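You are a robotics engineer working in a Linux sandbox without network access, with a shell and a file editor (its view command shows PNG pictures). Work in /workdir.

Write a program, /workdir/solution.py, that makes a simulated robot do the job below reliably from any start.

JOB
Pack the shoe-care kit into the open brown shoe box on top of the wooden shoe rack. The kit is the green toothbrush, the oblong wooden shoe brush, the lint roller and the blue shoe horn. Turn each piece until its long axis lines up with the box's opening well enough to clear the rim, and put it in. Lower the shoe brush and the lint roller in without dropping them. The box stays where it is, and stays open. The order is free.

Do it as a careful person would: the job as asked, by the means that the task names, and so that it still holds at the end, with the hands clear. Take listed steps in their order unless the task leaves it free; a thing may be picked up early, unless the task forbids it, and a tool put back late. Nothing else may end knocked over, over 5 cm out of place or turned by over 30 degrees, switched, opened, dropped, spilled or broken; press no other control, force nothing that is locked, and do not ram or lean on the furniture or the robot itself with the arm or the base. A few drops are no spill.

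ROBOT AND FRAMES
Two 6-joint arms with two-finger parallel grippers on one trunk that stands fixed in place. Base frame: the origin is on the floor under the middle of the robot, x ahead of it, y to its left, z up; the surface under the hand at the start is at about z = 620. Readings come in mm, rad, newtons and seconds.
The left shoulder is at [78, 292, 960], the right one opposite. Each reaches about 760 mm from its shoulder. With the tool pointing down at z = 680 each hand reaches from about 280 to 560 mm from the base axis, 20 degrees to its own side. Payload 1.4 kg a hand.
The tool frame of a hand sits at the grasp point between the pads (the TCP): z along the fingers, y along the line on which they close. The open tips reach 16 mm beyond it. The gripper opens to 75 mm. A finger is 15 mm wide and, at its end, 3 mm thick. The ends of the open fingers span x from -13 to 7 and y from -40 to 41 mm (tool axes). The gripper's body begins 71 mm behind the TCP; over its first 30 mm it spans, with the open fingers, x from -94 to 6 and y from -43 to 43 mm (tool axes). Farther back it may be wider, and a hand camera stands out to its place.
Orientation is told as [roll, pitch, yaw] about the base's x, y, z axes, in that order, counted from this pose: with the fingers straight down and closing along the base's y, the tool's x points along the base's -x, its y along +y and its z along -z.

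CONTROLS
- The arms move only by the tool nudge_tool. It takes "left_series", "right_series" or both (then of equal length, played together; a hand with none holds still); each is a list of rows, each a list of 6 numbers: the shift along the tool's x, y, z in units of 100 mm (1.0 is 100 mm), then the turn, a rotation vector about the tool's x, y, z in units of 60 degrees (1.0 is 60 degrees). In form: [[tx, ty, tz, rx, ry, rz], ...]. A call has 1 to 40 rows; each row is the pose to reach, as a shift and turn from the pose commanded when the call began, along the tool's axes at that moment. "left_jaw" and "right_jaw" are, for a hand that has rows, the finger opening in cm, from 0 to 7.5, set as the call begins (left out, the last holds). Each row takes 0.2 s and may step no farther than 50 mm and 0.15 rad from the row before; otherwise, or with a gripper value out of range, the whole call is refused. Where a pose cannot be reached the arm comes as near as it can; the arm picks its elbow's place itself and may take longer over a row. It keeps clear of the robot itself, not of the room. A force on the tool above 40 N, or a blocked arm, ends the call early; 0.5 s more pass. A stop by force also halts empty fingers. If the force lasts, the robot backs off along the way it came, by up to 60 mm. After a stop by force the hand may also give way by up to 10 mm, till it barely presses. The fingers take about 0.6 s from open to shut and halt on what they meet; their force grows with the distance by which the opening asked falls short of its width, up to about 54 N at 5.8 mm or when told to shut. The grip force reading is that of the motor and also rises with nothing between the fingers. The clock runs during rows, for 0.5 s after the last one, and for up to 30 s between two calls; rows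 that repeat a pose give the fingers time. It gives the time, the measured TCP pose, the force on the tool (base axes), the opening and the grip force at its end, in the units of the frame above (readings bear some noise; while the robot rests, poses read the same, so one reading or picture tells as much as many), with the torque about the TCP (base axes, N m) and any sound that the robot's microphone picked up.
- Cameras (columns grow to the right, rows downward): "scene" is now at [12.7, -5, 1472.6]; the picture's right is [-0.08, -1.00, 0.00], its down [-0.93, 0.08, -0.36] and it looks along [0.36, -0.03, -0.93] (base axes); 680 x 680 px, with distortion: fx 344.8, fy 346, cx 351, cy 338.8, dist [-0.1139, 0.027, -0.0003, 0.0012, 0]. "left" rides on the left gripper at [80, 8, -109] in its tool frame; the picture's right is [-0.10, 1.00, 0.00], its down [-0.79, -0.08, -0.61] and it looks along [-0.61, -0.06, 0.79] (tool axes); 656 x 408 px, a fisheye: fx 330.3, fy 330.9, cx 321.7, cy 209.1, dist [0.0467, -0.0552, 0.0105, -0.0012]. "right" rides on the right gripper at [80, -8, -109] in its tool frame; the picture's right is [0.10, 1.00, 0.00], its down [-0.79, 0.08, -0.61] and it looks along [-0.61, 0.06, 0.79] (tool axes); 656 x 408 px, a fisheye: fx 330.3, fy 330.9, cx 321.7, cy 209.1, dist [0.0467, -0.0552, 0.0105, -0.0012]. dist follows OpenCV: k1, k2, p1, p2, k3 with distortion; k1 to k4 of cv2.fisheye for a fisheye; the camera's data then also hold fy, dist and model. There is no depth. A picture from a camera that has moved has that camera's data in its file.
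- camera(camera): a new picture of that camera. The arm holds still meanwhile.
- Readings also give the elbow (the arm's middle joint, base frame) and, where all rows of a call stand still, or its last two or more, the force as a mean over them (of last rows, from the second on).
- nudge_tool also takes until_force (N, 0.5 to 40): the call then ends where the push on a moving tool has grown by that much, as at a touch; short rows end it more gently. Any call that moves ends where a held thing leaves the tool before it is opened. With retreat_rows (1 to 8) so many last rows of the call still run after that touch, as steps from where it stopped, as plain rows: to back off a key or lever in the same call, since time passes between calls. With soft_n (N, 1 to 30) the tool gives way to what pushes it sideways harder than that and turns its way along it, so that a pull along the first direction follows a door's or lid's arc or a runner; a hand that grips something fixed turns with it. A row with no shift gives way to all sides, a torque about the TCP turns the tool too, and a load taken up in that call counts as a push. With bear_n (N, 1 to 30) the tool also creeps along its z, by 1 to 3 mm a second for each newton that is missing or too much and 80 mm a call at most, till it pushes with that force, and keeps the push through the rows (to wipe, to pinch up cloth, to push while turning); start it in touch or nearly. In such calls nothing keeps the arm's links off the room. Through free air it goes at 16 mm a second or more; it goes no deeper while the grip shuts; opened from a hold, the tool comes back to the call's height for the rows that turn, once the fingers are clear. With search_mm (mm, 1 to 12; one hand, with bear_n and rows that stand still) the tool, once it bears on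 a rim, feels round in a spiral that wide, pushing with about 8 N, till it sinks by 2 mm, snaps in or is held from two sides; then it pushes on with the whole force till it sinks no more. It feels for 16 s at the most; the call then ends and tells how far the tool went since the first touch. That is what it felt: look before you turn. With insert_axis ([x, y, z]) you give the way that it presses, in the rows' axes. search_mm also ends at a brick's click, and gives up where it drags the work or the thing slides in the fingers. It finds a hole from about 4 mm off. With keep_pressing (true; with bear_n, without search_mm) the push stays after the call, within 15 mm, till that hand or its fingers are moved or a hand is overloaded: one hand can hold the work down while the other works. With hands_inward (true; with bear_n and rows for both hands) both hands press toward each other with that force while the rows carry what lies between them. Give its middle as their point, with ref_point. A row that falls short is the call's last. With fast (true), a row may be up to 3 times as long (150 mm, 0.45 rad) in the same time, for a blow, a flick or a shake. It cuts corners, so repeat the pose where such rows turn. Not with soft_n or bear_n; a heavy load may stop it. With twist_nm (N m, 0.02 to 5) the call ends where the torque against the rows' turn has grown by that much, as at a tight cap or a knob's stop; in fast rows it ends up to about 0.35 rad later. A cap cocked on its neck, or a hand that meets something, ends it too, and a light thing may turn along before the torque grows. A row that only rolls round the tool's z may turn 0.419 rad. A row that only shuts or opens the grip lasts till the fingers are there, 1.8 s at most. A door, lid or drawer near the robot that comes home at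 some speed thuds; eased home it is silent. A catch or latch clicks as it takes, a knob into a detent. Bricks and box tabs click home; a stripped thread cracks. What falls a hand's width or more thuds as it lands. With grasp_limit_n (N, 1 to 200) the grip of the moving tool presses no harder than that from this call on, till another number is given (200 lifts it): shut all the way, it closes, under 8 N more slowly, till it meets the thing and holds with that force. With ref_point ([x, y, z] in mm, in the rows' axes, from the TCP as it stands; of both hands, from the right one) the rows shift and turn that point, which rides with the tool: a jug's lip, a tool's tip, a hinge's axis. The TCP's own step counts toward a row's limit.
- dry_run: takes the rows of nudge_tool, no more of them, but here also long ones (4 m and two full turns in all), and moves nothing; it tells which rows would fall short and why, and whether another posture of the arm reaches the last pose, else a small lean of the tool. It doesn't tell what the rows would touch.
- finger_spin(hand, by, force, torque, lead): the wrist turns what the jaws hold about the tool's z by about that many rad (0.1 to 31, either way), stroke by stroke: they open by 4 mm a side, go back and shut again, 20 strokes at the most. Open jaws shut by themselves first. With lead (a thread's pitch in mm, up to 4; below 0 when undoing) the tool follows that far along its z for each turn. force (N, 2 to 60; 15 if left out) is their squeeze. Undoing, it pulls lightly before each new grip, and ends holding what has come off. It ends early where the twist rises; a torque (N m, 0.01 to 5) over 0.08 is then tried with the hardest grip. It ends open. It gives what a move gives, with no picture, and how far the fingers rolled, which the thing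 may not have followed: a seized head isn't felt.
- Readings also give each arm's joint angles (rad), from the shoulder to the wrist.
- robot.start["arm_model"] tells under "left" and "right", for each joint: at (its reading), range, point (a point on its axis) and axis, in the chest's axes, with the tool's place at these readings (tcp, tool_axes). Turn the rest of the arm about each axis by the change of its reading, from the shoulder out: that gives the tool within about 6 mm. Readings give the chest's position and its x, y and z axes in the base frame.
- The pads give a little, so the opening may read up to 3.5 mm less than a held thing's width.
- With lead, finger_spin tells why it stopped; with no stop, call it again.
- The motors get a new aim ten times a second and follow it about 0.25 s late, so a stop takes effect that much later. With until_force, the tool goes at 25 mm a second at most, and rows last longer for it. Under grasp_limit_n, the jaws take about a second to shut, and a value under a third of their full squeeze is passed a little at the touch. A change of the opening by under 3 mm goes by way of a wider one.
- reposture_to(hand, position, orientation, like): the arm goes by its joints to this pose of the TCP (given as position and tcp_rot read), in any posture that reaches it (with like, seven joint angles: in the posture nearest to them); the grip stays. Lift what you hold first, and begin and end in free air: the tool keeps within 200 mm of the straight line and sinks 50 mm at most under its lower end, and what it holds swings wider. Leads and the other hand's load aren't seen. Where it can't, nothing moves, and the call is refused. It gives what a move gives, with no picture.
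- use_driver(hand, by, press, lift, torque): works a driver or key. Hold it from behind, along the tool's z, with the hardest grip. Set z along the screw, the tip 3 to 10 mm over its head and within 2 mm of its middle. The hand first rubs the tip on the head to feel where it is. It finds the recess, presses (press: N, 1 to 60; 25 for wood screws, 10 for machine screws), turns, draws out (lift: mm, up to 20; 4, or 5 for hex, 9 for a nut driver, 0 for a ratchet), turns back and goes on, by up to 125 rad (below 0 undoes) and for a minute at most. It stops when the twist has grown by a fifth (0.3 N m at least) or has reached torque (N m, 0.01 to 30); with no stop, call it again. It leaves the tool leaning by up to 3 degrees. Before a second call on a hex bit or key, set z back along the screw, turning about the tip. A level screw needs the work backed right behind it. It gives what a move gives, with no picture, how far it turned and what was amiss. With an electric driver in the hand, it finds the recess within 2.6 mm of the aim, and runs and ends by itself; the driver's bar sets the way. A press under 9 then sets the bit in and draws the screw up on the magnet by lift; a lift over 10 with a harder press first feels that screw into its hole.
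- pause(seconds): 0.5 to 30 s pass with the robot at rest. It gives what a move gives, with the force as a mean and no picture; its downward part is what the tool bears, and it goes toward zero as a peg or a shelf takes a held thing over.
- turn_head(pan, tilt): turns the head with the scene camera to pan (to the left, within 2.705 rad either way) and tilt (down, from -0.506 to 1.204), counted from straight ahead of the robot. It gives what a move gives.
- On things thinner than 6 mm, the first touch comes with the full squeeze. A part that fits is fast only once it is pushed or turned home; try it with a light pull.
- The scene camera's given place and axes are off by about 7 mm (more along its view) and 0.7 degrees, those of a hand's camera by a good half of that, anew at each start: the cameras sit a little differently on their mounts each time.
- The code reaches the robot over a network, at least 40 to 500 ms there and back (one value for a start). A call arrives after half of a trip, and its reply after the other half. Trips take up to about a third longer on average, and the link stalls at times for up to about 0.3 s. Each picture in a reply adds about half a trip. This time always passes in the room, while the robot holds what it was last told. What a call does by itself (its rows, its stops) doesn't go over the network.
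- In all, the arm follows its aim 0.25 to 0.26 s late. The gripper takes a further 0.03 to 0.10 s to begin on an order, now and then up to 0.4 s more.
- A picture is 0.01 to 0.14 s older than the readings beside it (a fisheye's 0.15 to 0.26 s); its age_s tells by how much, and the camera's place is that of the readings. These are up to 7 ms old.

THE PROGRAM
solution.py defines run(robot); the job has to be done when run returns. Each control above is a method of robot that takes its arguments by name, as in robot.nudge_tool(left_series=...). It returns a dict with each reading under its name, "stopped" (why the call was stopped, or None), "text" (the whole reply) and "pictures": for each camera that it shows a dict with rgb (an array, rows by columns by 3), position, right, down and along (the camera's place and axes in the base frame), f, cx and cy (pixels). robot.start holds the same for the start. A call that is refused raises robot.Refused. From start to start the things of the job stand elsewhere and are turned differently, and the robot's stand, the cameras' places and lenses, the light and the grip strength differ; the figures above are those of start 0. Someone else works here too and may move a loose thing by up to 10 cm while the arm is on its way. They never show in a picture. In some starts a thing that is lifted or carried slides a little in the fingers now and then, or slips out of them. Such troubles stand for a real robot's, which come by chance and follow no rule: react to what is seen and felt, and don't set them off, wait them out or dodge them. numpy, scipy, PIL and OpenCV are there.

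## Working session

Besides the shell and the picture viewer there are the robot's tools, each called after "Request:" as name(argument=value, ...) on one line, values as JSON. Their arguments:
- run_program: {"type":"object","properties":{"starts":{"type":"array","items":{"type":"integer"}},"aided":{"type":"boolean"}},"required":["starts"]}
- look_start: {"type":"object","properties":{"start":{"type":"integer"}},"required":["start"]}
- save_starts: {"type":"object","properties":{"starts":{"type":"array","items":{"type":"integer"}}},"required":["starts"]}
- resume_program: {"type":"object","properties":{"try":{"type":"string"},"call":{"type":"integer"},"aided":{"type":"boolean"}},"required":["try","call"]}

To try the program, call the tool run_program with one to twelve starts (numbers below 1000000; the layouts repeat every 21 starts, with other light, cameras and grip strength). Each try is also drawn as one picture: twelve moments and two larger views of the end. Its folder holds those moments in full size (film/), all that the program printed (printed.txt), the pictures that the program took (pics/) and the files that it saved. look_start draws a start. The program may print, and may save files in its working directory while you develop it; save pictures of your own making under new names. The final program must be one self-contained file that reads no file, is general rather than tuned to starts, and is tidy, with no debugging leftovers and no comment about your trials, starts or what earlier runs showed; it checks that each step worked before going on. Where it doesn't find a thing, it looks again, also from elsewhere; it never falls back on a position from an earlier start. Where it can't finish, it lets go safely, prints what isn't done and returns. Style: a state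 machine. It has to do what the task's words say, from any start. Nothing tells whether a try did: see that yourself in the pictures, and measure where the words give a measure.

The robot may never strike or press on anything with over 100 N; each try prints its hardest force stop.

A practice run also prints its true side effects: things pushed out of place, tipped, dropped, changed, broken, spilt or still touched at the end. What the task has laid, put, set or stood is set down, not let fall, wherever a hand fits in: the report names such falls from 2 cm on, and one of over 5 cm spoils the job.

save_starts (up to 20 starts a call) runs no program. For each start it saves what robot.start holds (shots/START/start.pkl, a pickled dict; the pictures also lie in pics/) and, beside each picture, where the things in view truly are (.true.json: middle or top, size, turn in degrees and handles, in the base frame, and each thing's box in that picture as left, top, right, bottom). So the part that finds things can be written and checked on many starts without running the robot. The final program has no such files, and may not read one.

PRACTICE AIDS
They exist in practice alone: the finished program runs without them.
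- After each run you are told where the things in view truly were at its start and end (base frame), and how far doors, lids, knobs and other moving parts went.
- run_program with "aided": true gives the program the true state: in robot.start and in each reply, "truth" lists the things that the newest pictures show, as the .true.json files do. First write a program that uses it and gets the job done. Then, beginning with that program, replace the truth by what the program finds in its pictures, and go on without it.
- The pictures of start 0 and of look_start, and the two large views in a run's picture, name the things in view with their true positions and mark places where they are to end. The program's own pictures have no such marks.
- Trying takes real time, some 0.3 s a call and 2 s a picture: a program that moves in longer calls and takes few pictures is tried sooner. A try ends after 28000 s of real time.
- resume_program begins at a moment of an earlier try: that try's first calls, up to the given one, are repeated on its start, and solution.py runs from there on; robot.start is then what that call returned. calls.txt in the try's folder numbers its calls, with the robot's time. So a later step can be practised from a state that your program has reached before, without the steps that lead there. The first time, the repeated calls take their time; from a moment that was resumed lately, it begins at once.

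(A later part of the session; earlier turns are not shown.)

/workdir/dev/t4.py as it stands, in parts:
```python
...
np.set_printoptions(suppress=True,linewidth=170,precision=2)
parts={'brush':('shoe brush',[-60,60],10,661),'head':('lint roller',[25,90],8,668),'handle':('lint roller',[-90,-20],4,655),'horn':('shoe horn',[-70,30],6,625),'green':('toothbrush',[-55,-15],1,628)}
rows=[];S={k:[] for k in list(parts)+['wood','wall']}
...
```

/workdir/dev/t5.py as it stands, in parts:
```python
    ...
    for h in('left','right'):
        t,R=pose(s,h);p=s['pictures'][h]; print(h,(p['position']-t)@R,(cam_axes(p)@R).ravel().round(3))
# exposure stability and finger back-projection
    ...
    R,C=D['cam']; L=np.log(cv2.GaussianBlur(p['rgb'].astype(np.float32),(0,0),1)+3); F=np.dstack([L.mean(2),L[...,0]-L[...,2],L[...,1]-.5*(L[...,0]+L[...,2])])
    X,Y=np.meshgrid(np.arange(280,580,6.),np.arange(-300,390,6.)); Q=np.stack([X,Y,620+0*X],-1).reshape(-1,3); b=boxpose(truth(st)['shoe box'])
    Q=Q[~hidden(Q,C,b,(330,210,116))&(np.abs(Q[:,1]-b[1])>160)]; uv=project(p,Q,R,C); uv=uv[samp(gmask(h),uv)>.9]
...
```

View /tmp/a.png

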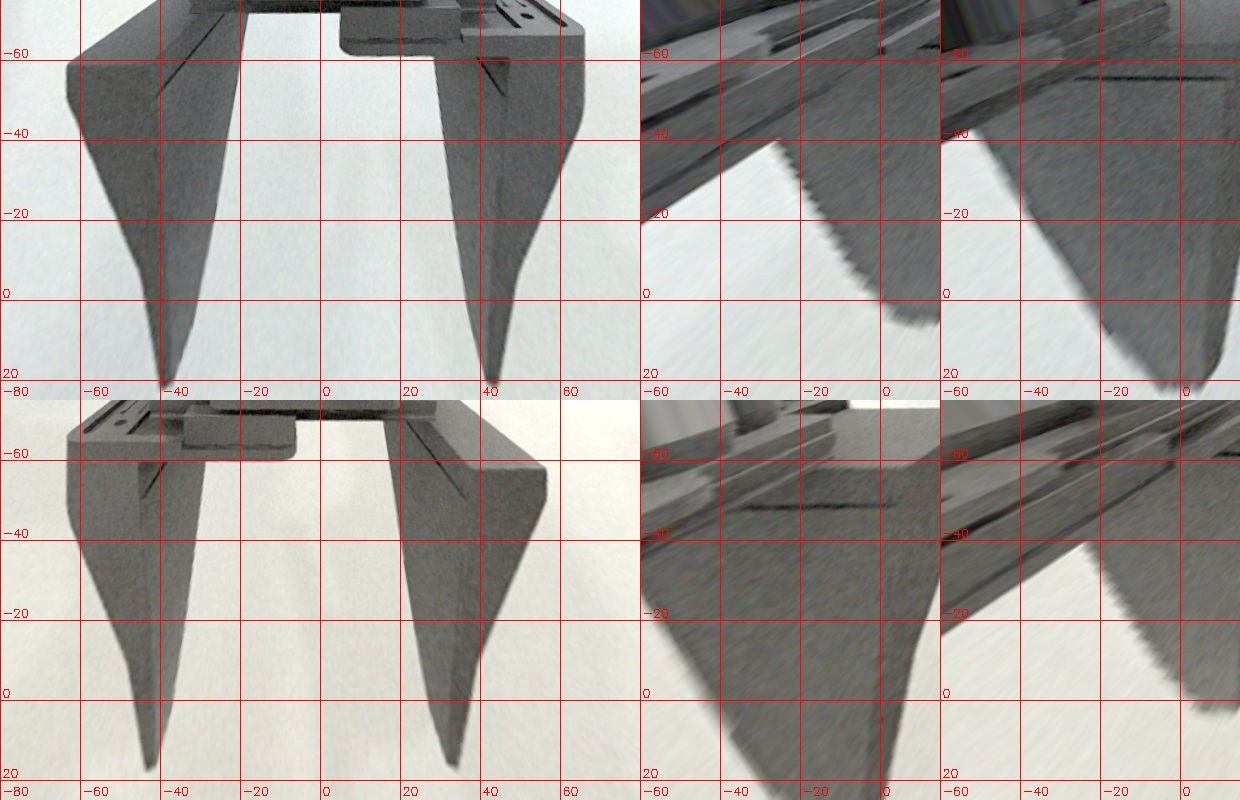

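```bash
cd /workdir/dev; cat > p1.py <<'EOF'
"""Pack the shoe-care kit into the open shoe box on the shoe rack.

Outline models of the rack, the box and the four pieces are fitted to the pictures. The same fits
calibrate each hand, whose true pose differs from its readings. Grips, places in the box and the
ways between them are planned against a model of the hand, and a state machine carries them out.

Lengths are in mm and angles in rad. A pose is a 4 x 4 matrix; a twist is a shift and a rotation
vector, both along the base axes.
"""
import itertools
from dataclasses import dataclass, field

import cv2
import numpy as np
from scipy.spatial.transform import Rotation

DEG = np.pi / 180
TOP = 620.0                                 # height of the rack's top
RACK_HALF = np.array([161.0, 375.0])
BOX_HALF = np.array([154.5, 94.5])
BOX_HEIGHT = 116.5
CARD = 2.5                                  # thickness of the box's walls and floor
RIM = TOP + BOX_HEIGHT
UP = np.array([0.0, 0.0, 1.0])
FINGERS_DOWN = np.diag([-1.0, 1.0, -1.0, 1.0])


# ---------------------------------------------------------------------------------------- poses

def pose_of(position=(0, 0, 0), turn=(0, 0, 0)):
    """The pose, or stack of poses, with this position and rotation vector."""
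    position, turn = np.broadcast_arrays(np.array(position, float), np.array(turn, float))
    pose = np.tile(np.eye(4), position.shape[:-1] + (1, 1))
    rotations = Rotation.from_rotvec(turn.reshape(-1, 3).copy()).as_matrix()
    pose[..., :3, :3] = rotations.reshape(position.shape + (3,))
    pose[..., :3, 3] = position
    return pose


def shifted(pose, shift):
    pose = pose.copy()
    pose[..., :3, 3] += shift
    return pose


def twisted(pose, twist, pivot=None):
    """The pose turned about the pivot (its own origin if there is none), then shifted."""
    pivot = pose[:3, 3] if pivot is None else pivot
    return pose_of(pivot + twist[:3], twist[3:]) @ shifted(pose, -pivot)


def twist_between(start, end):
    turn = Rotation.from_matrix(end[:3, :3] @ start[:3, :3].T).as_rotvec()
    return np.r_[end[:3, 3] - start[:3, 3], turn]


def carry(pose, points):
    """Points given in the frame of a pose, or of each of a stack of poses, in the outer frame."""
    return points @ np.swapaxes(pose[..., :3, :3], -1, -2) + pose[..., None, :3, 3]


def local(pose, points):
    return (points - pose[:3, 3]) @ pose[:3, :3]


def heading(pose):
    return np.arctan2(pose[..., 1, 0], pose[..., 0, 0])


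def unit(vectors):
    return vectors / (np.linalg.norm(vectors, axis=-1, keepdims=True) + 1e-12)


def ramp(values, zero_at, one_at):
    return np.clip((values - zero_at) / (one_at - zero_at), 0, 1)


def play(shift, turn, axes=np.eye(3)):
    """Twists that span a pose's uncertainty: these shifts along, and turns about, the given axes."""
    twists = np.kron(np.eye(2), axes) * np.r_[shift, turn]
    return twists[:, np.r_[shift, turn] > 0]


def flat_play(shift, turn):
    return play([shift, shift, 0], [0, 0, turn])


# --------------------------------------------------------------------------------------- shapes

@dataclass(eq=False)
class Shape:
    """A thing as a list of convex parts, each a colour cue with its corner points."""
    name: str
    parts: list
    spacing: float = 4.0                    # between the samples on its outline

    def __post_init__(self):
        self.points = np.vstack([corners for _, corners in self.parts])

    def lying(self, pose, surface=TOP):
        """The pose raised or lowered until the thing rests on the surface."""
        lowest = carry(pose, self.points)[..., 2].min(axis=-1)
        return shifted(pose, np.multiply.outer(surface - lowest, UP))


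def slab(half, *heights):
    return np.array([[x * half[0], y * half[1], z] for z in heights for x in (-1, 1) for y in (-1, 1)])


def tube(*stations):
    """Elliptic rings along x, each given as x, half width, bottom and top."""
    angles = np.arange(16) * np.pi / 8
    return np.array([[x, half * np.cos(a), (low + high + (high - low) * np.sin(a)) / 2]
                     for x, half, low, high in stations for a in angles])


def rod(*stations):
    """Round rings along x, each given as x and radius."""
    return tube(*[(x, radius, -radius, radius) for x, radius in stations])


def trough(*stations):
    """Hollow sections along x, each given as x, half width, bottom and the height of the edges."""
    return np.array([[x, half * s, low + (high - low) * s * s]
                     for x, half, low, high in stations for s in (-1, -0.6, 0, 0.6, 1)])


def oblong(*levels):
    """Level outlines of the shoe brush, each given as its height and its inset from the full size."""
    angles = np.linspace(-np.pi / 2, np.pi / 2, 9)
    return np.array([[end * (55.5 + (27 - inset) * np.cos(a)), (25 - inset) * np.sin(a), z]
                     for z, inset in levels for end in (-1, 1) for a in angles])


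def fingers(opening):
    """The two fingers in the tool frame, as the hand's camera sees them."""
    def section(side, z, back, front, thickness):
        return [[back, side * opening / 2, z], [front, side * opening / 2, z],
                [back, side * (opening / 2 + 0.6 * thickness), z],
                [front, side * (opening / 2 + thickness), z]]
    sections = [(16, -8, 4, 3), (-10, -27, 7, 7), (-48, -58, 7, 24), (-62, -70, 7, 24)]
    return Shape("fingers", [("steel", np.array(sum((section(side, *s) for s in part), [])))
                             for side in (-1, 1) for part in (sections[:2], sections[1:])], 2.0)


RACK = Shape("rack", [("wood", slab(RACK_HALF, 0))], 8.0)
BOX = Shape("shoe box", [("card", slab(BOX_HALF, BOX_HEIGHT)), ("brown", slab(BOX_HALF, 0, BOX_HEIGHT))], 7.0)
BRUSH = Shape("shoe brush", [
    ("wood", oblong((-1, 1), (2, 0), (13, 0), (18, 2.5), (21, 7))),
    ("black", oblong((-21, 2), (-1, 3)))])
ROLLER = Shape("lint roller", [
    ("white", rod((10, 25.5), (108, 25.5))),
    ("grey", rod((-108, 3), (-104, 8.5), (-95, 12), (-75, 13.5), (-50, 12.5), (-25, 10.5))),
    ("grey", rod((-25, 10.5), (-5, 12.5))),
    ("grey", rod((-5, 12.5), (9, 21)))])
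HORN = Shape("shoe horn", [
    ("blue", trough((-95, 13, -8, -3), (-90, 19.5, -8, 2), (-80, 23.5, -8, 7), (-60, 24.5, -8, 8),
                    (-30, 22.5, -8, 5), (0, 19, -8, 1), (40, 14.3, -8, -2))),
    ("blue", trough((40, 14.3, -8, -2), (78, 11.5, -8, -4), (90, 7.5, -8, -5), (95, 2, -8, -6)))])
TOOTHBRUSH = Shape("toothbrush", [
    ("green", tube((-70, 6.8, -8.5, 1), (-35, 7.4, -8.5, 2), (0, 5.5, -8, 0.5))),
    ("pale", tube((-95, 2.5, -6, -2), (-90, 5.5, -8, 0), (-70, 6.8, -8.5, 1))),
    ("pale", tube((0, 5.5, -8, 0.5), (52, 3.3, -7, -1))),
    ("pale", tube((52, 3.3, -7, -1), (68, 6, -8, 7), (90, 6, -8, 7), (95, 3, -7, -1)))], 3.0)


# --------------------------------------------------------------------------------------- vision

def camera_pose(picture):
    pose = pose_of(picture["position"])
    axes = np.array([picture["right"], picture["down"], picture["along"]], float).T
    pose[:3, :3] = Rotation.from_matrix(axes).as_matrix()
    return pose


def sample(image, pixels):
    """The image's values at these pixels, zero outside it."""
    flat = pixels.reshape(-1, 2).astype(np.float32)
    grid = np.vstack([flat, np.zeros((1024 - len(flat) % 1024, 2), np.float32)]).reshape(-1, 1024, 2)
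    values = cv2.remap(image, grid[..., 0], grid[..., 1], cv2.INTER_LINEAR)
    return values.reshape((-1,) + image.shape[2:])[:len(flat)].reshape(pixels.shape[:-1] + image.shape[2:])


class View:
    """A picture with the pose of its camera and with what is known to hide things in it."""

    def __init__(self, picture, pose):
        self.picture, self.pose = picture, pose
        self.box = None
        logs = np.log(cv2.GaussianBlur(picture["rgb"].astype(np.float32), (0, 0), 0.8) + 4)
        red, green, blue = np.moveaxis(logs, 2, 0)
        self.tones = np.dstack([logs.mean(axis=2), red - blue, green - (red + blue) / 2])
        self.contrast = self.tones * np.float32([1, 1.3, 2])
        self.free = np.zeros(red.shape, np.float32)
        self.free[3:-3, 3:-3] = 1
        if picture["model"] == "fisheye":
            rows, columns = np.indices(red.shape)
            self.free[np.hypot(columns - picture["cx"], rows - picture["cy"]) > 1.04 * picture["f"]] = 0
        self.cues = {}

    def pixels(self, points):
        x, y, z = np.moveaxis(local(self.pose, points), -1, 0)
        k, radius = self.picture["dist"], np.hypot(x, y) + 1e-9
        angle = np.minimum(np.arctan2(radius, z), 1.2)
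        if self.picture["model"] == "fisheye":
            scale = angle * np.polyval([k[3], k[2], k[1], k[0], 1], angle ** 2) / radius
            x, y = x * scale, y * scale
        else:
            x, y = x * np.tan(angle) / radius, y * np.tan(angle) / radius
            square = x * x + y * y
            scale = np.polyval([k[4], k[1], k[0], 1], square)
            x, y = (x * scale + 2 * k[2] * x * y + k[3] * (square + 2 * x * x),
                    y * scale + 2 * k[3] * x * y + k[2] * (square + 2 * y * y))
        return np.stack([self.picture["cx"] + self.picture["f"] * x,
                         self.picture["cy"] + self.picture["fy"] * y], axis=-1)

    def shows(self, points):
        """Which points are in the picture and hidden neither by the hand nor by a wall of the box."""
        shown = sample(self.free, self.pixels(points)) > 0.9
        if self.box is not None:
            start = local(self.box, points)
            ray = local(self.box, self.pose[:3, 3]) - start
            for axis, side in itertools.product((0, 1), (-1, 1)):
                share = (side * BOX_HALF[axis] - start[..., axis]) / (ray[..., axis] + 1e-9)
                hit = start + share[..., None] * ray
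                shown &= ~((share * np.linalg.norm(ray, axis=-1) > 5) & (share < 1)
                           & (np.abs(hit[..., 1 - axis]) < BOX_HALF[1 - axis] + 3)
                           & (hit[..., 2] < BOX_HEIGHT + 3))
        return shown

    def wood_tone(self, rack):
        """The colour of the rack's top in this picture, or None if too little of it shows."""
        grid = np.mgrid[-150:151:5, -365:366:5, 0:1].reshape(3, -1).T
        points = carry(rack, grid)
        if self.box is not None:
            points = points[(np.abs(local(self.box, points)[:, :2]) > BOX_HALF + 15).any(axis=1)]
        tones = sample(self.tones, self.pixels(points[self.shows(points)]))
        if len(tones) < 600:
            return None
        return np.median(tones[tones[:, 1] > np.percentile(tones[:, 1], 70) - 0.15], axis=0)

    def set_cues(self, wood):
        """Rate each pixel from 0 to 1 for each colour, judged against the tone of the rack's wood."""
        light, warm, green = np.moveaxis(self.tones - np.float32(wood), 2, 0)
        plain = ramp(warm, -0.16, -0.28) * ramp(warm, -0.75, -0.6) * ramp(green, 0.14, 0.07)
        brown = ramp(warm, -0.3, -0.17)
        self.cues = {
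            "blue": ramp(warm, -0.55, -0.8),
            "green": ramp(green, 0.08, 0.18) * ramp(warm, 0.05, -0.1),
            "white": plain * ramp(light, -0.4, 0.1),
            "pale": ramp(warm, -0.1, -0.25) * ramp(warm, -0.75, -0.6) * ramp(light, -0.8, -0.4),
            "grey": plain * ramp(light, -1.2, -0.8) * ramp(light, 0.6, 0.4),
            "black": ramp(light, -0.4, -0.9),
            "steel": ramp(light, 0.2, -0.2),
            "wood": brown * ramp(light, -1.1, -0.7),
            "card": brown * (0.6 + 0.4 * ramp(green, 0.0, 0.05)),
            "brown": brown,
        }


def hull_samples(eye, corners, spacing):
    """Evenly spread points round a convex part's silhouette, with its directions there."""
    spots = (corners[:, :2] - eye[:2]) / np.maximum(eye[2] - corners[:, 2:], 2)
    order = cv2.convexHull(spots.astype(np.float32), returnPoints=False).ravel()
    ring = corners[np.r_[order, order[0]]]
    sides = np.diff(ring, axis=0)
    way = np.r_[0, np.cumsum(np.linalg.norm(sides, axis=1))]
    marks = np.arange(spacing / 2, way[-1], spacing)
    side = np.searchsorted(way, marks) - 1
    directions = unit(sides[side])
    return ring[side] + directions * (marks - way[side])[:, None], directions, spots[order]


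@dataclass
class Outline:
    """The visible samples of a thing's outline: place, pixel, outward normal and colour inside."""
    points: np.ndarray
    pixels: np.ndarray
    normals: np.ndarray
    cues: np.ndarray
    shown: float                            # share of the whole outline that is visible


def outline(view, shape, pose):
    eye = view.pose[:3, 3]
    parts = [(cue, carry(pose, corners)) for cue, corners in shape.parts]
    parts.sort(key=lambda part: np.linalg.norm(part[1].mean(axis=0) - eye))
    hulls = [hull_samples(eye, corners, shape.spacing) for _, corners in parts]
    points, directions = (np.vstack([hull[i] for hull in hulls]) for i in (0, 1))
    owner = np.repeat(np.arange(len(parts)), [len(hull[0]) for hull in hulls])
    cues = np.array([cue for cue, _ in parts] + [""])

    def flat(at):
        return (at[:, :2] - eye[:2]) / np.maximum(eye[2] - at[:, 2:], 2)

    def nearest_part(spots):
        found = np.full(len(spots), len(parts))
        for number in reversed(range(len(parts))):
            ring = hulls[number][2]
            sides, rays = np.roll(ring, -1, axis=0) - ring, spots[:, None] - ring
            found[(sides[:, 0] * rays[..., 1] >= sides[:, 1] * rays[..., 0]).all(axis=1)] = number
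        return found

    spots = flat(points)
    outward = unit(flat(points + 0.1 * directions) - spots) @ [[0, -1], [1, 0]]
    outward *= 0.7 / np.maximum(eye[2] - points[:, 2:], 2)
    edge = (nearest_part(spots - outward) == owner) & (cues[nearest_part(spots + outward)] != cues[owner])
    keep = edge & view.shows(points)
    points, directions = points[keep], directions[keep]
    pixels = view.pixels(points)
    normals = unit(view.pixels(points + 0.1 * directions) - pixels) @ [[0, 1], [-1, 0]]
    return Outline(points, pixels, normals, cues[owner[keep]], keep.sum() / max(edge.sum(), 1))


def edge_profiles(view, line, reach):
    """How much each spot along each sample's normal looks like that outline, from 0 to 1."""
    steps = np.arange(-np.ceil(reach) - 1.5, np.ceil(reach) + 1.6, 0.5)
    across = line.pixels[:, None] + steps[:, None] * line.normals[:, None]
    along = line.normals[:, None] @ [[0, -1], [1, 0]]
    tones = sum(sample(view.contrast, across + k * along) for k in (-2, 0, 2)) / 3
    jump = np.linalg.norm(tones[:, 6:] - tones[:, :-6], axis=-1) ** 1.5
    inside = np.zeros_like(jump)
    for cue in set(line.cues):
        mine = line.cues == cue
        inside[mine] = sample(view.cues[cue], across[mine, :-6] - 0.5 * line.normals[mine, None])
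    clear = sample(view.free, across[:, 3:-3])
    return steps[3:-3], jump / (jump + 0.045) * (0.1 + 0.9 * inside) * clear


def support(view, shape, pose):
    """How well the picture bears out the thing at this pose, from 0 to 1, and how much of it shows."""
    line = outline(view, shape, pose)
    if len(line.points) == 0:
        return 0.0, 0.0
    best = edge_profiles(view, line, 1)[1].max(axis=1)
    main = best[line.cues == shape.parts[0][0]]
    return min(best.sum() / (len(best) + 3), 1.3 * main.sum() / (len(main) + 2)), line.shown


def pixel_rates(view, line, pivot):
    """How far each sample moves along its normal for each unit of a twist about the pivot."""
    rates = np.stack([((view.pixels(line.points + step) - line.pixels) * line.normals).sum(axis=1) / 0.01
                      for step in 0.01 * np.eye(3)], axis=1)
    return np.hstack([rates, np.cross(line.points - pivot, rates)])


def best_offset(steps, profiles, rates):
    """The parameters, drawn ever closer from their prior, that lay the outlines best on edges."""
    draws = np.random.default_rng(0)
    rows = np.arange(len(profiles))[:, None]
    centre, spread = np.zeros(rates.shape[1]), 1.2 * np.eye(rates.shape[1])
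    for blur in (0.08, 0.05, 0.03, 0.02, 0.01):
        soft = cv2.GaussianBlur(profiles, (0, 1), max(1.0, blur * len(steps) / 2))
        trials = centre + draws.standard_normal((1500, len(centre))) @ spread.T
        columns = np.clip(2 * (rates @ trials.T - steps[0]), 0, len(steps) - 1).round().astype(int)
        merit = soft[rows, columns].mean(axis=0) - 0.003 * (trials ** 2).sum(axis=1)
        best = trials[np.argsort(-merit)[:30]]
        centre = best[:10].mean(axis=0)
        spread = np.linalg.cholesky(1.3 * np.cov(best.T) + 1e-4 * np.eye(len(centre)))
    return centre


def fit(view, bodies, sway=np.zeros((6, 0)), pivot=np.zeros(3), wide=False):
    """Fit outlines to a picture, moving each (shape, pose, play) and, by its sway, the camera.

    The view's pose is updated. Returns the fitted poses, and the camera's parameters (in units of
    its sway) with their covariance. A wide fit first searches the whole range of the play.
    """
    camera = view.pose
    ends = np.cumsum([sway.shape[1]] + [twists.shape[1] for _, _, twists in bodies])
    spans = [slice(a, b) for a, b in zip(ends, ends[1:])]
    state, certainty = np.zeros(ends[-1]), np.eye(ends[-1])

    def current_poses():
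        view.pose = twisted(camera, sway @ state[:ends[0]], pivot)
        return [twisted(pose, twists @ state[span]) for (_, pose, twists), span in zip(bodies, spans)]

    distance = np.linalg.norm(bodies[0][1][:3, 3] - camera[:3, 3])
    zoom = min(view.picture["f"] / distance, 1.6)
    for millimetres in ([None] if wide else []) + [9, 6, 4, 2.5, 2, 2]:
        lines, blocks = [], []
        for (shape, _, twists), span, pose in zip(bodies, spans, current_poses()):
            lines.append(outline(view, shape, pose))
            block = np.zeros((len(lines[-1].points), len(state)))
            block[:, :ends[0]] = -pixel_rates(view, lines[-1], pivot) @ sway
            block[:, span] = pixel_rates(view, lines[-1], pose[:3, 3]) @ twists
            blocks.append(block)
        rates = np.vstack(blocks)
        if len(rates) < 8:
            break
        if millimetres is None:
            reach = np.clip(2.5 * np.linalg.norm(rates, axis=1).mean(), 6, 70)
        else:
            reach = max(2.0, millimetres * zoom)
        found = [edge_profiles(view, line, reach) for line in lines if len(line.points)]
        steps, profiles = found[0][0], np.vstack([profile for _, profile in found])
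        if millimetres is None:
            state = best_offset(steps, profiles, rates)
            continue
        picks = (profiles * np.exp(-0.25 * (steps / reach) ** 2)).argmax(axis=1)
        gaps, strength = steps[picks], profiles[np.arange(len(picks)), picks]
        change = np.zeros(len(state))
        for _ in range(4):
            weights = strength ** 2 / (1 + ((gaps - rates @ change) / (0.35 * reach)) ** 2) / 3
            certainty = rates.T @ (weights[:, None] * rates) + np.eye(len(state))
            change = np.linalg.solve(certainty, rates.T @ (weights * gaps) - state)
        state = state + change
    return current_poses(), state[:ends[0]], np.linalg.inv(certainty)[:ends[0], :ends[0]]


def likely_poses(view, shape, lie, surface, region, count, headings=None):
    """Poses of the thing in this lie, its middle in the region (frame and half size), best first."""
    frame, half = region
    lie = shape.lying(lie, surface) if shape not in (RACK, BOX) else shifted(lie, surface * UP)
    cell = 6.0 if shape in (RACK, BOX) else 3.0
    margin = int(np.linalg.norm(shape.points[:, :2], axis=1).max() / cell) + 6
    xs, ys = (cell * np.arange(-int(h / cell) - margin, int(h / cell) + margin + 1) for h in half)
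    ground = carry(frame, np.stack(np.meshgrid(xs, ys, [0.0], indexing="ij"), axis=-1)[:, :, 0])
    smooth = cv2.GaussianBlur(view.contrast, (0, 0), 1.0)
    slope = np.sqrt(sum((cv2.Sobel(smooth, -1, dx, 1 - dx) ** 2).sum(axis=2) for dx in (0, 1)))
    layers = []
    for cue in dict.fromkeys(cue for cue, _ in shape.parts):
        parts = [carry(lie, corners) for colour, corners in shape.parts if colour == cue]
        ground[..., 2] = np.vstack(parts)[:, 2].mean()
        pixels, shown = view.pixels(ground), view.shows(ground)
        edges = None if layers else sample(slope / (slope + 0.3), pixels) * shown
        layers.append((parts, sample(view.cues[cue], pixels) * shown, edges))

    headings = np.arange(0, 360, 7.5) * DEG if headings is None else headings
    merits = []
    for angle in headings:
        merit, turn = 0, pose_of(turn=angle * UP)
        for number, (parts, colour, edges) in enumerate(layers):
            body = np.zeros((2 * margin + 1,) * 2, np.uint8)
            for corners in parts:
                cells = (carry(turn, corners)[:, 1::-1] / cell + margin) * 8
                cv2.fillConvexPoly(body, cv2.convexHull(cells.round().astype(np.int32)), 1, shift=3)
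            core, skin, halo = (cv2.erode(body, np.ones((3, 3))), cv2.dilate(body, np.ones((3, 3))),
                                cv2.dilate(body, np.ones((9, 9))))
            inside, around, border = (np.float32(m / m.sum()) for m in (body, halo - skin, skin - core))
            merit += cv2.filter2D(colour, -1, inside - 0.7 * around) * (0.5 if number else 1.0)
            if edges is not None:
                merit += cv2.filter2D(edges, -1, 2 * border - inside - 0.5 * around)
        merits.append(merit[margin:-margin, margin:-margin])
    merits = np.array(merits)

    poses = []
    for _ in range(count):
        k, i, j = np.unravel_index(merits.argmax(), merits.shape)
        poses.append(frame @ pose_of([xs[i + margin], ys[j + margin], -frame[2, 3]], headings[k] * UP) @ lie)
        alike = np.cos(headings - headings[k]) > np.cos(20 * DEG)
        merits[alike, max(i - 5, 0):i + 6, max(j - 5, 0):j + 6] = -np.inf
    return poses


def best_fit(view, shape, guesses, twists, wide=False):
    """Of the fits begun at these guesses, the best borne out: its support and its pose."""
    best = (0.0, guesses[0])
    for guess in guesses:
        (pose,), _, _ = fit(view, [(shape, guess, twists)], wide=wide)
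        score, shown = support(view, shape, pose)
        best = max(best, (score * (0.5 + 0.5 * ramp(shown, 0.1, 0.5)), pose), key=lambda entry: entry[0])
    return best


def hand_view(picture, mount, opening):
    """A hand camera's picture, placed as if the tool stood at the origin, with the hand masked out."""
    view = View(picture, FINGERS_DOWN @ mount)
    rail = slab([60, 70], -60, -100) - [53, 0, 0]
    hand = np.zeros(view.free.shape, np.uint8)
    for corners in [corners for _, corners in fingers(opening).parts] + [rail]:
        points = hull_samples(view.pose[:3, 3], carry(FINGERS_DOWN, corners), 3.0)[0]
        cv2.fillPoly(hand, [view.pixels(points).round().astype(np.int32)], 1)
    view.free[cv2.dilate(hand, np.ones((11, 11))) > 0] = 0
    return view


def fit_mount(picture, mount, opening):
    """The camera's true place on the hand, from where the fingers show, and the support for it."""
    view = View(picture, FINGERS_DOWN @ mount)
    view.free[int(picture["cy"] + 0.25 * picture["f"]):] = 0
    shape = fingers(opening)
    middles = view.pixels(carry(FINGERS_DOWN, np.array([[0, s * (opening / 2 + 4), -40] for s in (-1, 1)])))
    view.set_cues(sample(view.tones, middles).mean(axis=0) + [0.5, 0, 0])
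    fit(view, [(shape, FINGERS_DOWN, np.zeros((6, 0)))], play([4, 4, 4], [0, 0, 0]), wide=True)
    return FINGERS_DOWN @ view.pose, support(view, shape, FINGERS_DOWN)[0]
EOF
cat > util.py <<'EOF'
import pickle,glob,numpy as np,cv2
np.set_printoptions(suppress=True,linewidth=170,precision=2)
def draw(S,view,items,gain=None):
    im=view.picture['rgb']; im=np.clip(im*(gain or 105/im.mean()),0,255).astype(np.uint8).copy()
    im[view.free<.5]=im[view.free<.5]//2+np.uint8([40,0,40])
    for sh,pose in items:
        for u in S.outline(view,sh,pose).pixels: im[int(round(u[1])),int(round(u[0]))]=(0,255,0)
    return im
def sheet(ims,cols,path='/tmp/a.png',scale=1):
    h=max(i.shape[0] for i in ims);w=max(i.shape[1] for i in ims);rows=-(-len(ims)//cols); o=np.zeros((rows*h,cols*w,3),np.uint8)
    for k,i in enumerate(ims): o[k//cols*h:k//cols*h+i.shape[0],k%cols*w:k%cols*w+i.shape[1]]=i
    if scale!=1: o=cv2.resize(o,None,fx=scale,fy=scale,interpolation=cv2.INTER_AREA if scale<1 else cv2.INTER_CUBIC)
    cv2.imwrite(path,o[...,::-1])
def read_pose(S,r,h):
    p=S.pose_of(r[h+'_position']); p[:3,:3]=S.Rotation.from_euler('xyz',r[h+'_tcp_rot']).as_matrix(); return p@S.FINGERS_DOWN
def true_pose(S,t):
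    c=list(t['centre'])
    if t['name']=='shoe box': c[2]=620
    return S.pose_of(c,[0,0,np.radians(t['yaw']+(90 if t['name']=='shoe horn' else 0))])
def pics(path):
    log=pickle.load(open(path,'rb')); out=[]
    for tag,r in log:
        if tag=='cam':
            (h,p),=r['pictures'].items(); out.append((h,p,last))
        elif isinstance(r,dict) and 'left_position' in r: last=r
    return log[0][1],out
EOF
cat > t6.py <<'EOF'
import p1 as S; from util import *
ims=[];res=[];offs={'left':[],'right':[]}
for f in sorted(glob.glob('../runs/008_*/log.pkl')):
    st,P=pics(f)
    for h in('left','right'):
        m0=np.linalg.inv(read_pose(S,st,h))@S.camera_pose(st['pictures'][h]); o=[]
        for k,(hh,p,r) in enumerate([x for x in P if x[0]==h]):
            m,sc=S.fit_mount(p,m0,r[h+'_width']); o.append(np.r_[m[:3,3]-m0[:3,3],sc])
            if k==0:
                v=S.View(p,S.FINGERS_DOWN@m); ims.append(draw(S,v,[(S.fingers(75),S.FINGERS_DOWN)])[140:360,100:560]); 
        print(f[12:-8],h,*np.round(o,1)); offs[h].append(o[0])
for h in offs: print(h,np.mean(offs[h],0),np.std(offs[h],0))
sheet(ims[:4],2,scale=2)
EOF
python3 t6.py
```

```text
start1 left [-1.6 -0.8  0.2  0.8] [-1.9 -1.   0.4  0.8] [-1.6 -0.5 -1.9  0.7] [-1.5 -0.3 -2.2  0.7]
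start1 right [-0.1 -0.5  5.   0.8] [-0.3 -0.5  5.6  0.8] [ 0.2 -0.5  4.1  0.8] [-0.2 -0.5  4.7  0.8]
start10 left [-3.7  2.2 16.8  0.9] [ 3.8 -0.9  2.4  0.5] [-3.8  2.2 17.   0.9] [-3.4  2.4 14.8  0.8]
start10 right [4.3 2.6 1.  0.8] [4.3 2.6 1.2 0.8] [4.5 2.6 0.8 0.9] [4.4 2.6 0.9 0.9]
start11 left [3.1 4.4 1.7 0.8] [3.4 4.1 0.8 0.8] [3.3 4.2 1.5 0.8] [3.2 4.2 1.7 0.7]
start11 right [-1.7 -4.9 -0.9  0.8] [-1.5 -4.9 -1.6  0.7] [-1.3 -5.3 -2.8  0.8] [-1.5 -4.8 -2.   0.8]
start12 left [-0.2  2.   6.7  0.9] [-0.1  1.8  6.6  0.8] [-0.5  2.3  5.3  0.8] [-0.8  2.1  6.1  0.8]
start12 right [-3.   0.7  2.9  0.8] [-2.5  0.6  2.1  0.7] [-2.1  0.6  1.6  0.8] [-2.6  0.2  0.7  0.8]
start3 left [7.1 2.3 3.2 0.8] [7.2 2.2 3.3 0.8] [7.3 2.2 3.2 0.9] [7.2 2.3 2.  0.8]
start3 right [ 1.1 -2.   0.3  0.8] [ 1.  -1.9  1.   0.8] [ 1.3 -2.1  0.   0.8] [ 1.2 -1.8  0.3  0.8]
start5 left [-3.9  3.2  6.9  0.8] [-3.7  3.2  6.8  0.8] [-3.9  3.6  5.6  0.8] [-3.7  3.6  5.3  0.7]
start5 right [-0.8 -3.3 -0.6  0.8] [-0.8 -3.2 -0.5  0.8] [-0.6 -3.2 -1.5  0.8] [-1.  -3.6 -1.7  0.7]
start6 left [-0.6 -0.6  7.2  0.8] [-0.6 -0.8  7.3  0.8] [-0.3 -0.7  7.3  0.8] [-0.  -0.5  6.   0.8]
start6 right [-4.   1.3  6.6  0.8] [-3.9  1.4  6.8  0.8] [-3.6  1.   5.1  0.8] [-3.8  1.3  6.   0.8]
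start7 left [-1.  -2.   3.6  0.8] [-1.  -2.3  3.6  0.8] [-1.6 -2.1  2.9  0.7] [-1.7 -2.   2.7  0.6]
start7 right [-2.3  0.7  7.6  0.8] [-2.3  0.7  7.6  0.7] [-2.1  0.7  7.1  0.8] [-1.5  0.4  5.8  0.8]
start8 left [-2.9 -0.8  7.2  0.8] [-2.6 -1.2  6.   0.8] [-2.6 -1.   6.4  0.8] [-2.6 -0.7  5.   0.7]
start8 right [ 3.2 -3.   3.3  0.8] [ 3.2 -3.   3.2  0.7] [ 4.1 -3.2  1.5  0.8] [ 3.  -3.   2.8  0.8]
start9 left [ 5.3  0.3 -2.4  0.8] [ 5.5  0.2 -2.8  0.8] [ 5.3  0.3 -2.1  0.8] [ 5.8  0.4 -3.5  0.8]
start9 right [ 9.4 -0.   0.7  0.9] [ 9.4 -0.1  0.6  0.8] [ 9.5 -0.1  0.2  0.9] [ 9.9 -0.1 -0.5  0.9]
left [0.16 1.01 5.1  0.81] [3.58 1.99 4.99 0.03]
right [ 0.61 -0.85  2.58  0.82] [3.86 2.24 2.86 0.02]
```

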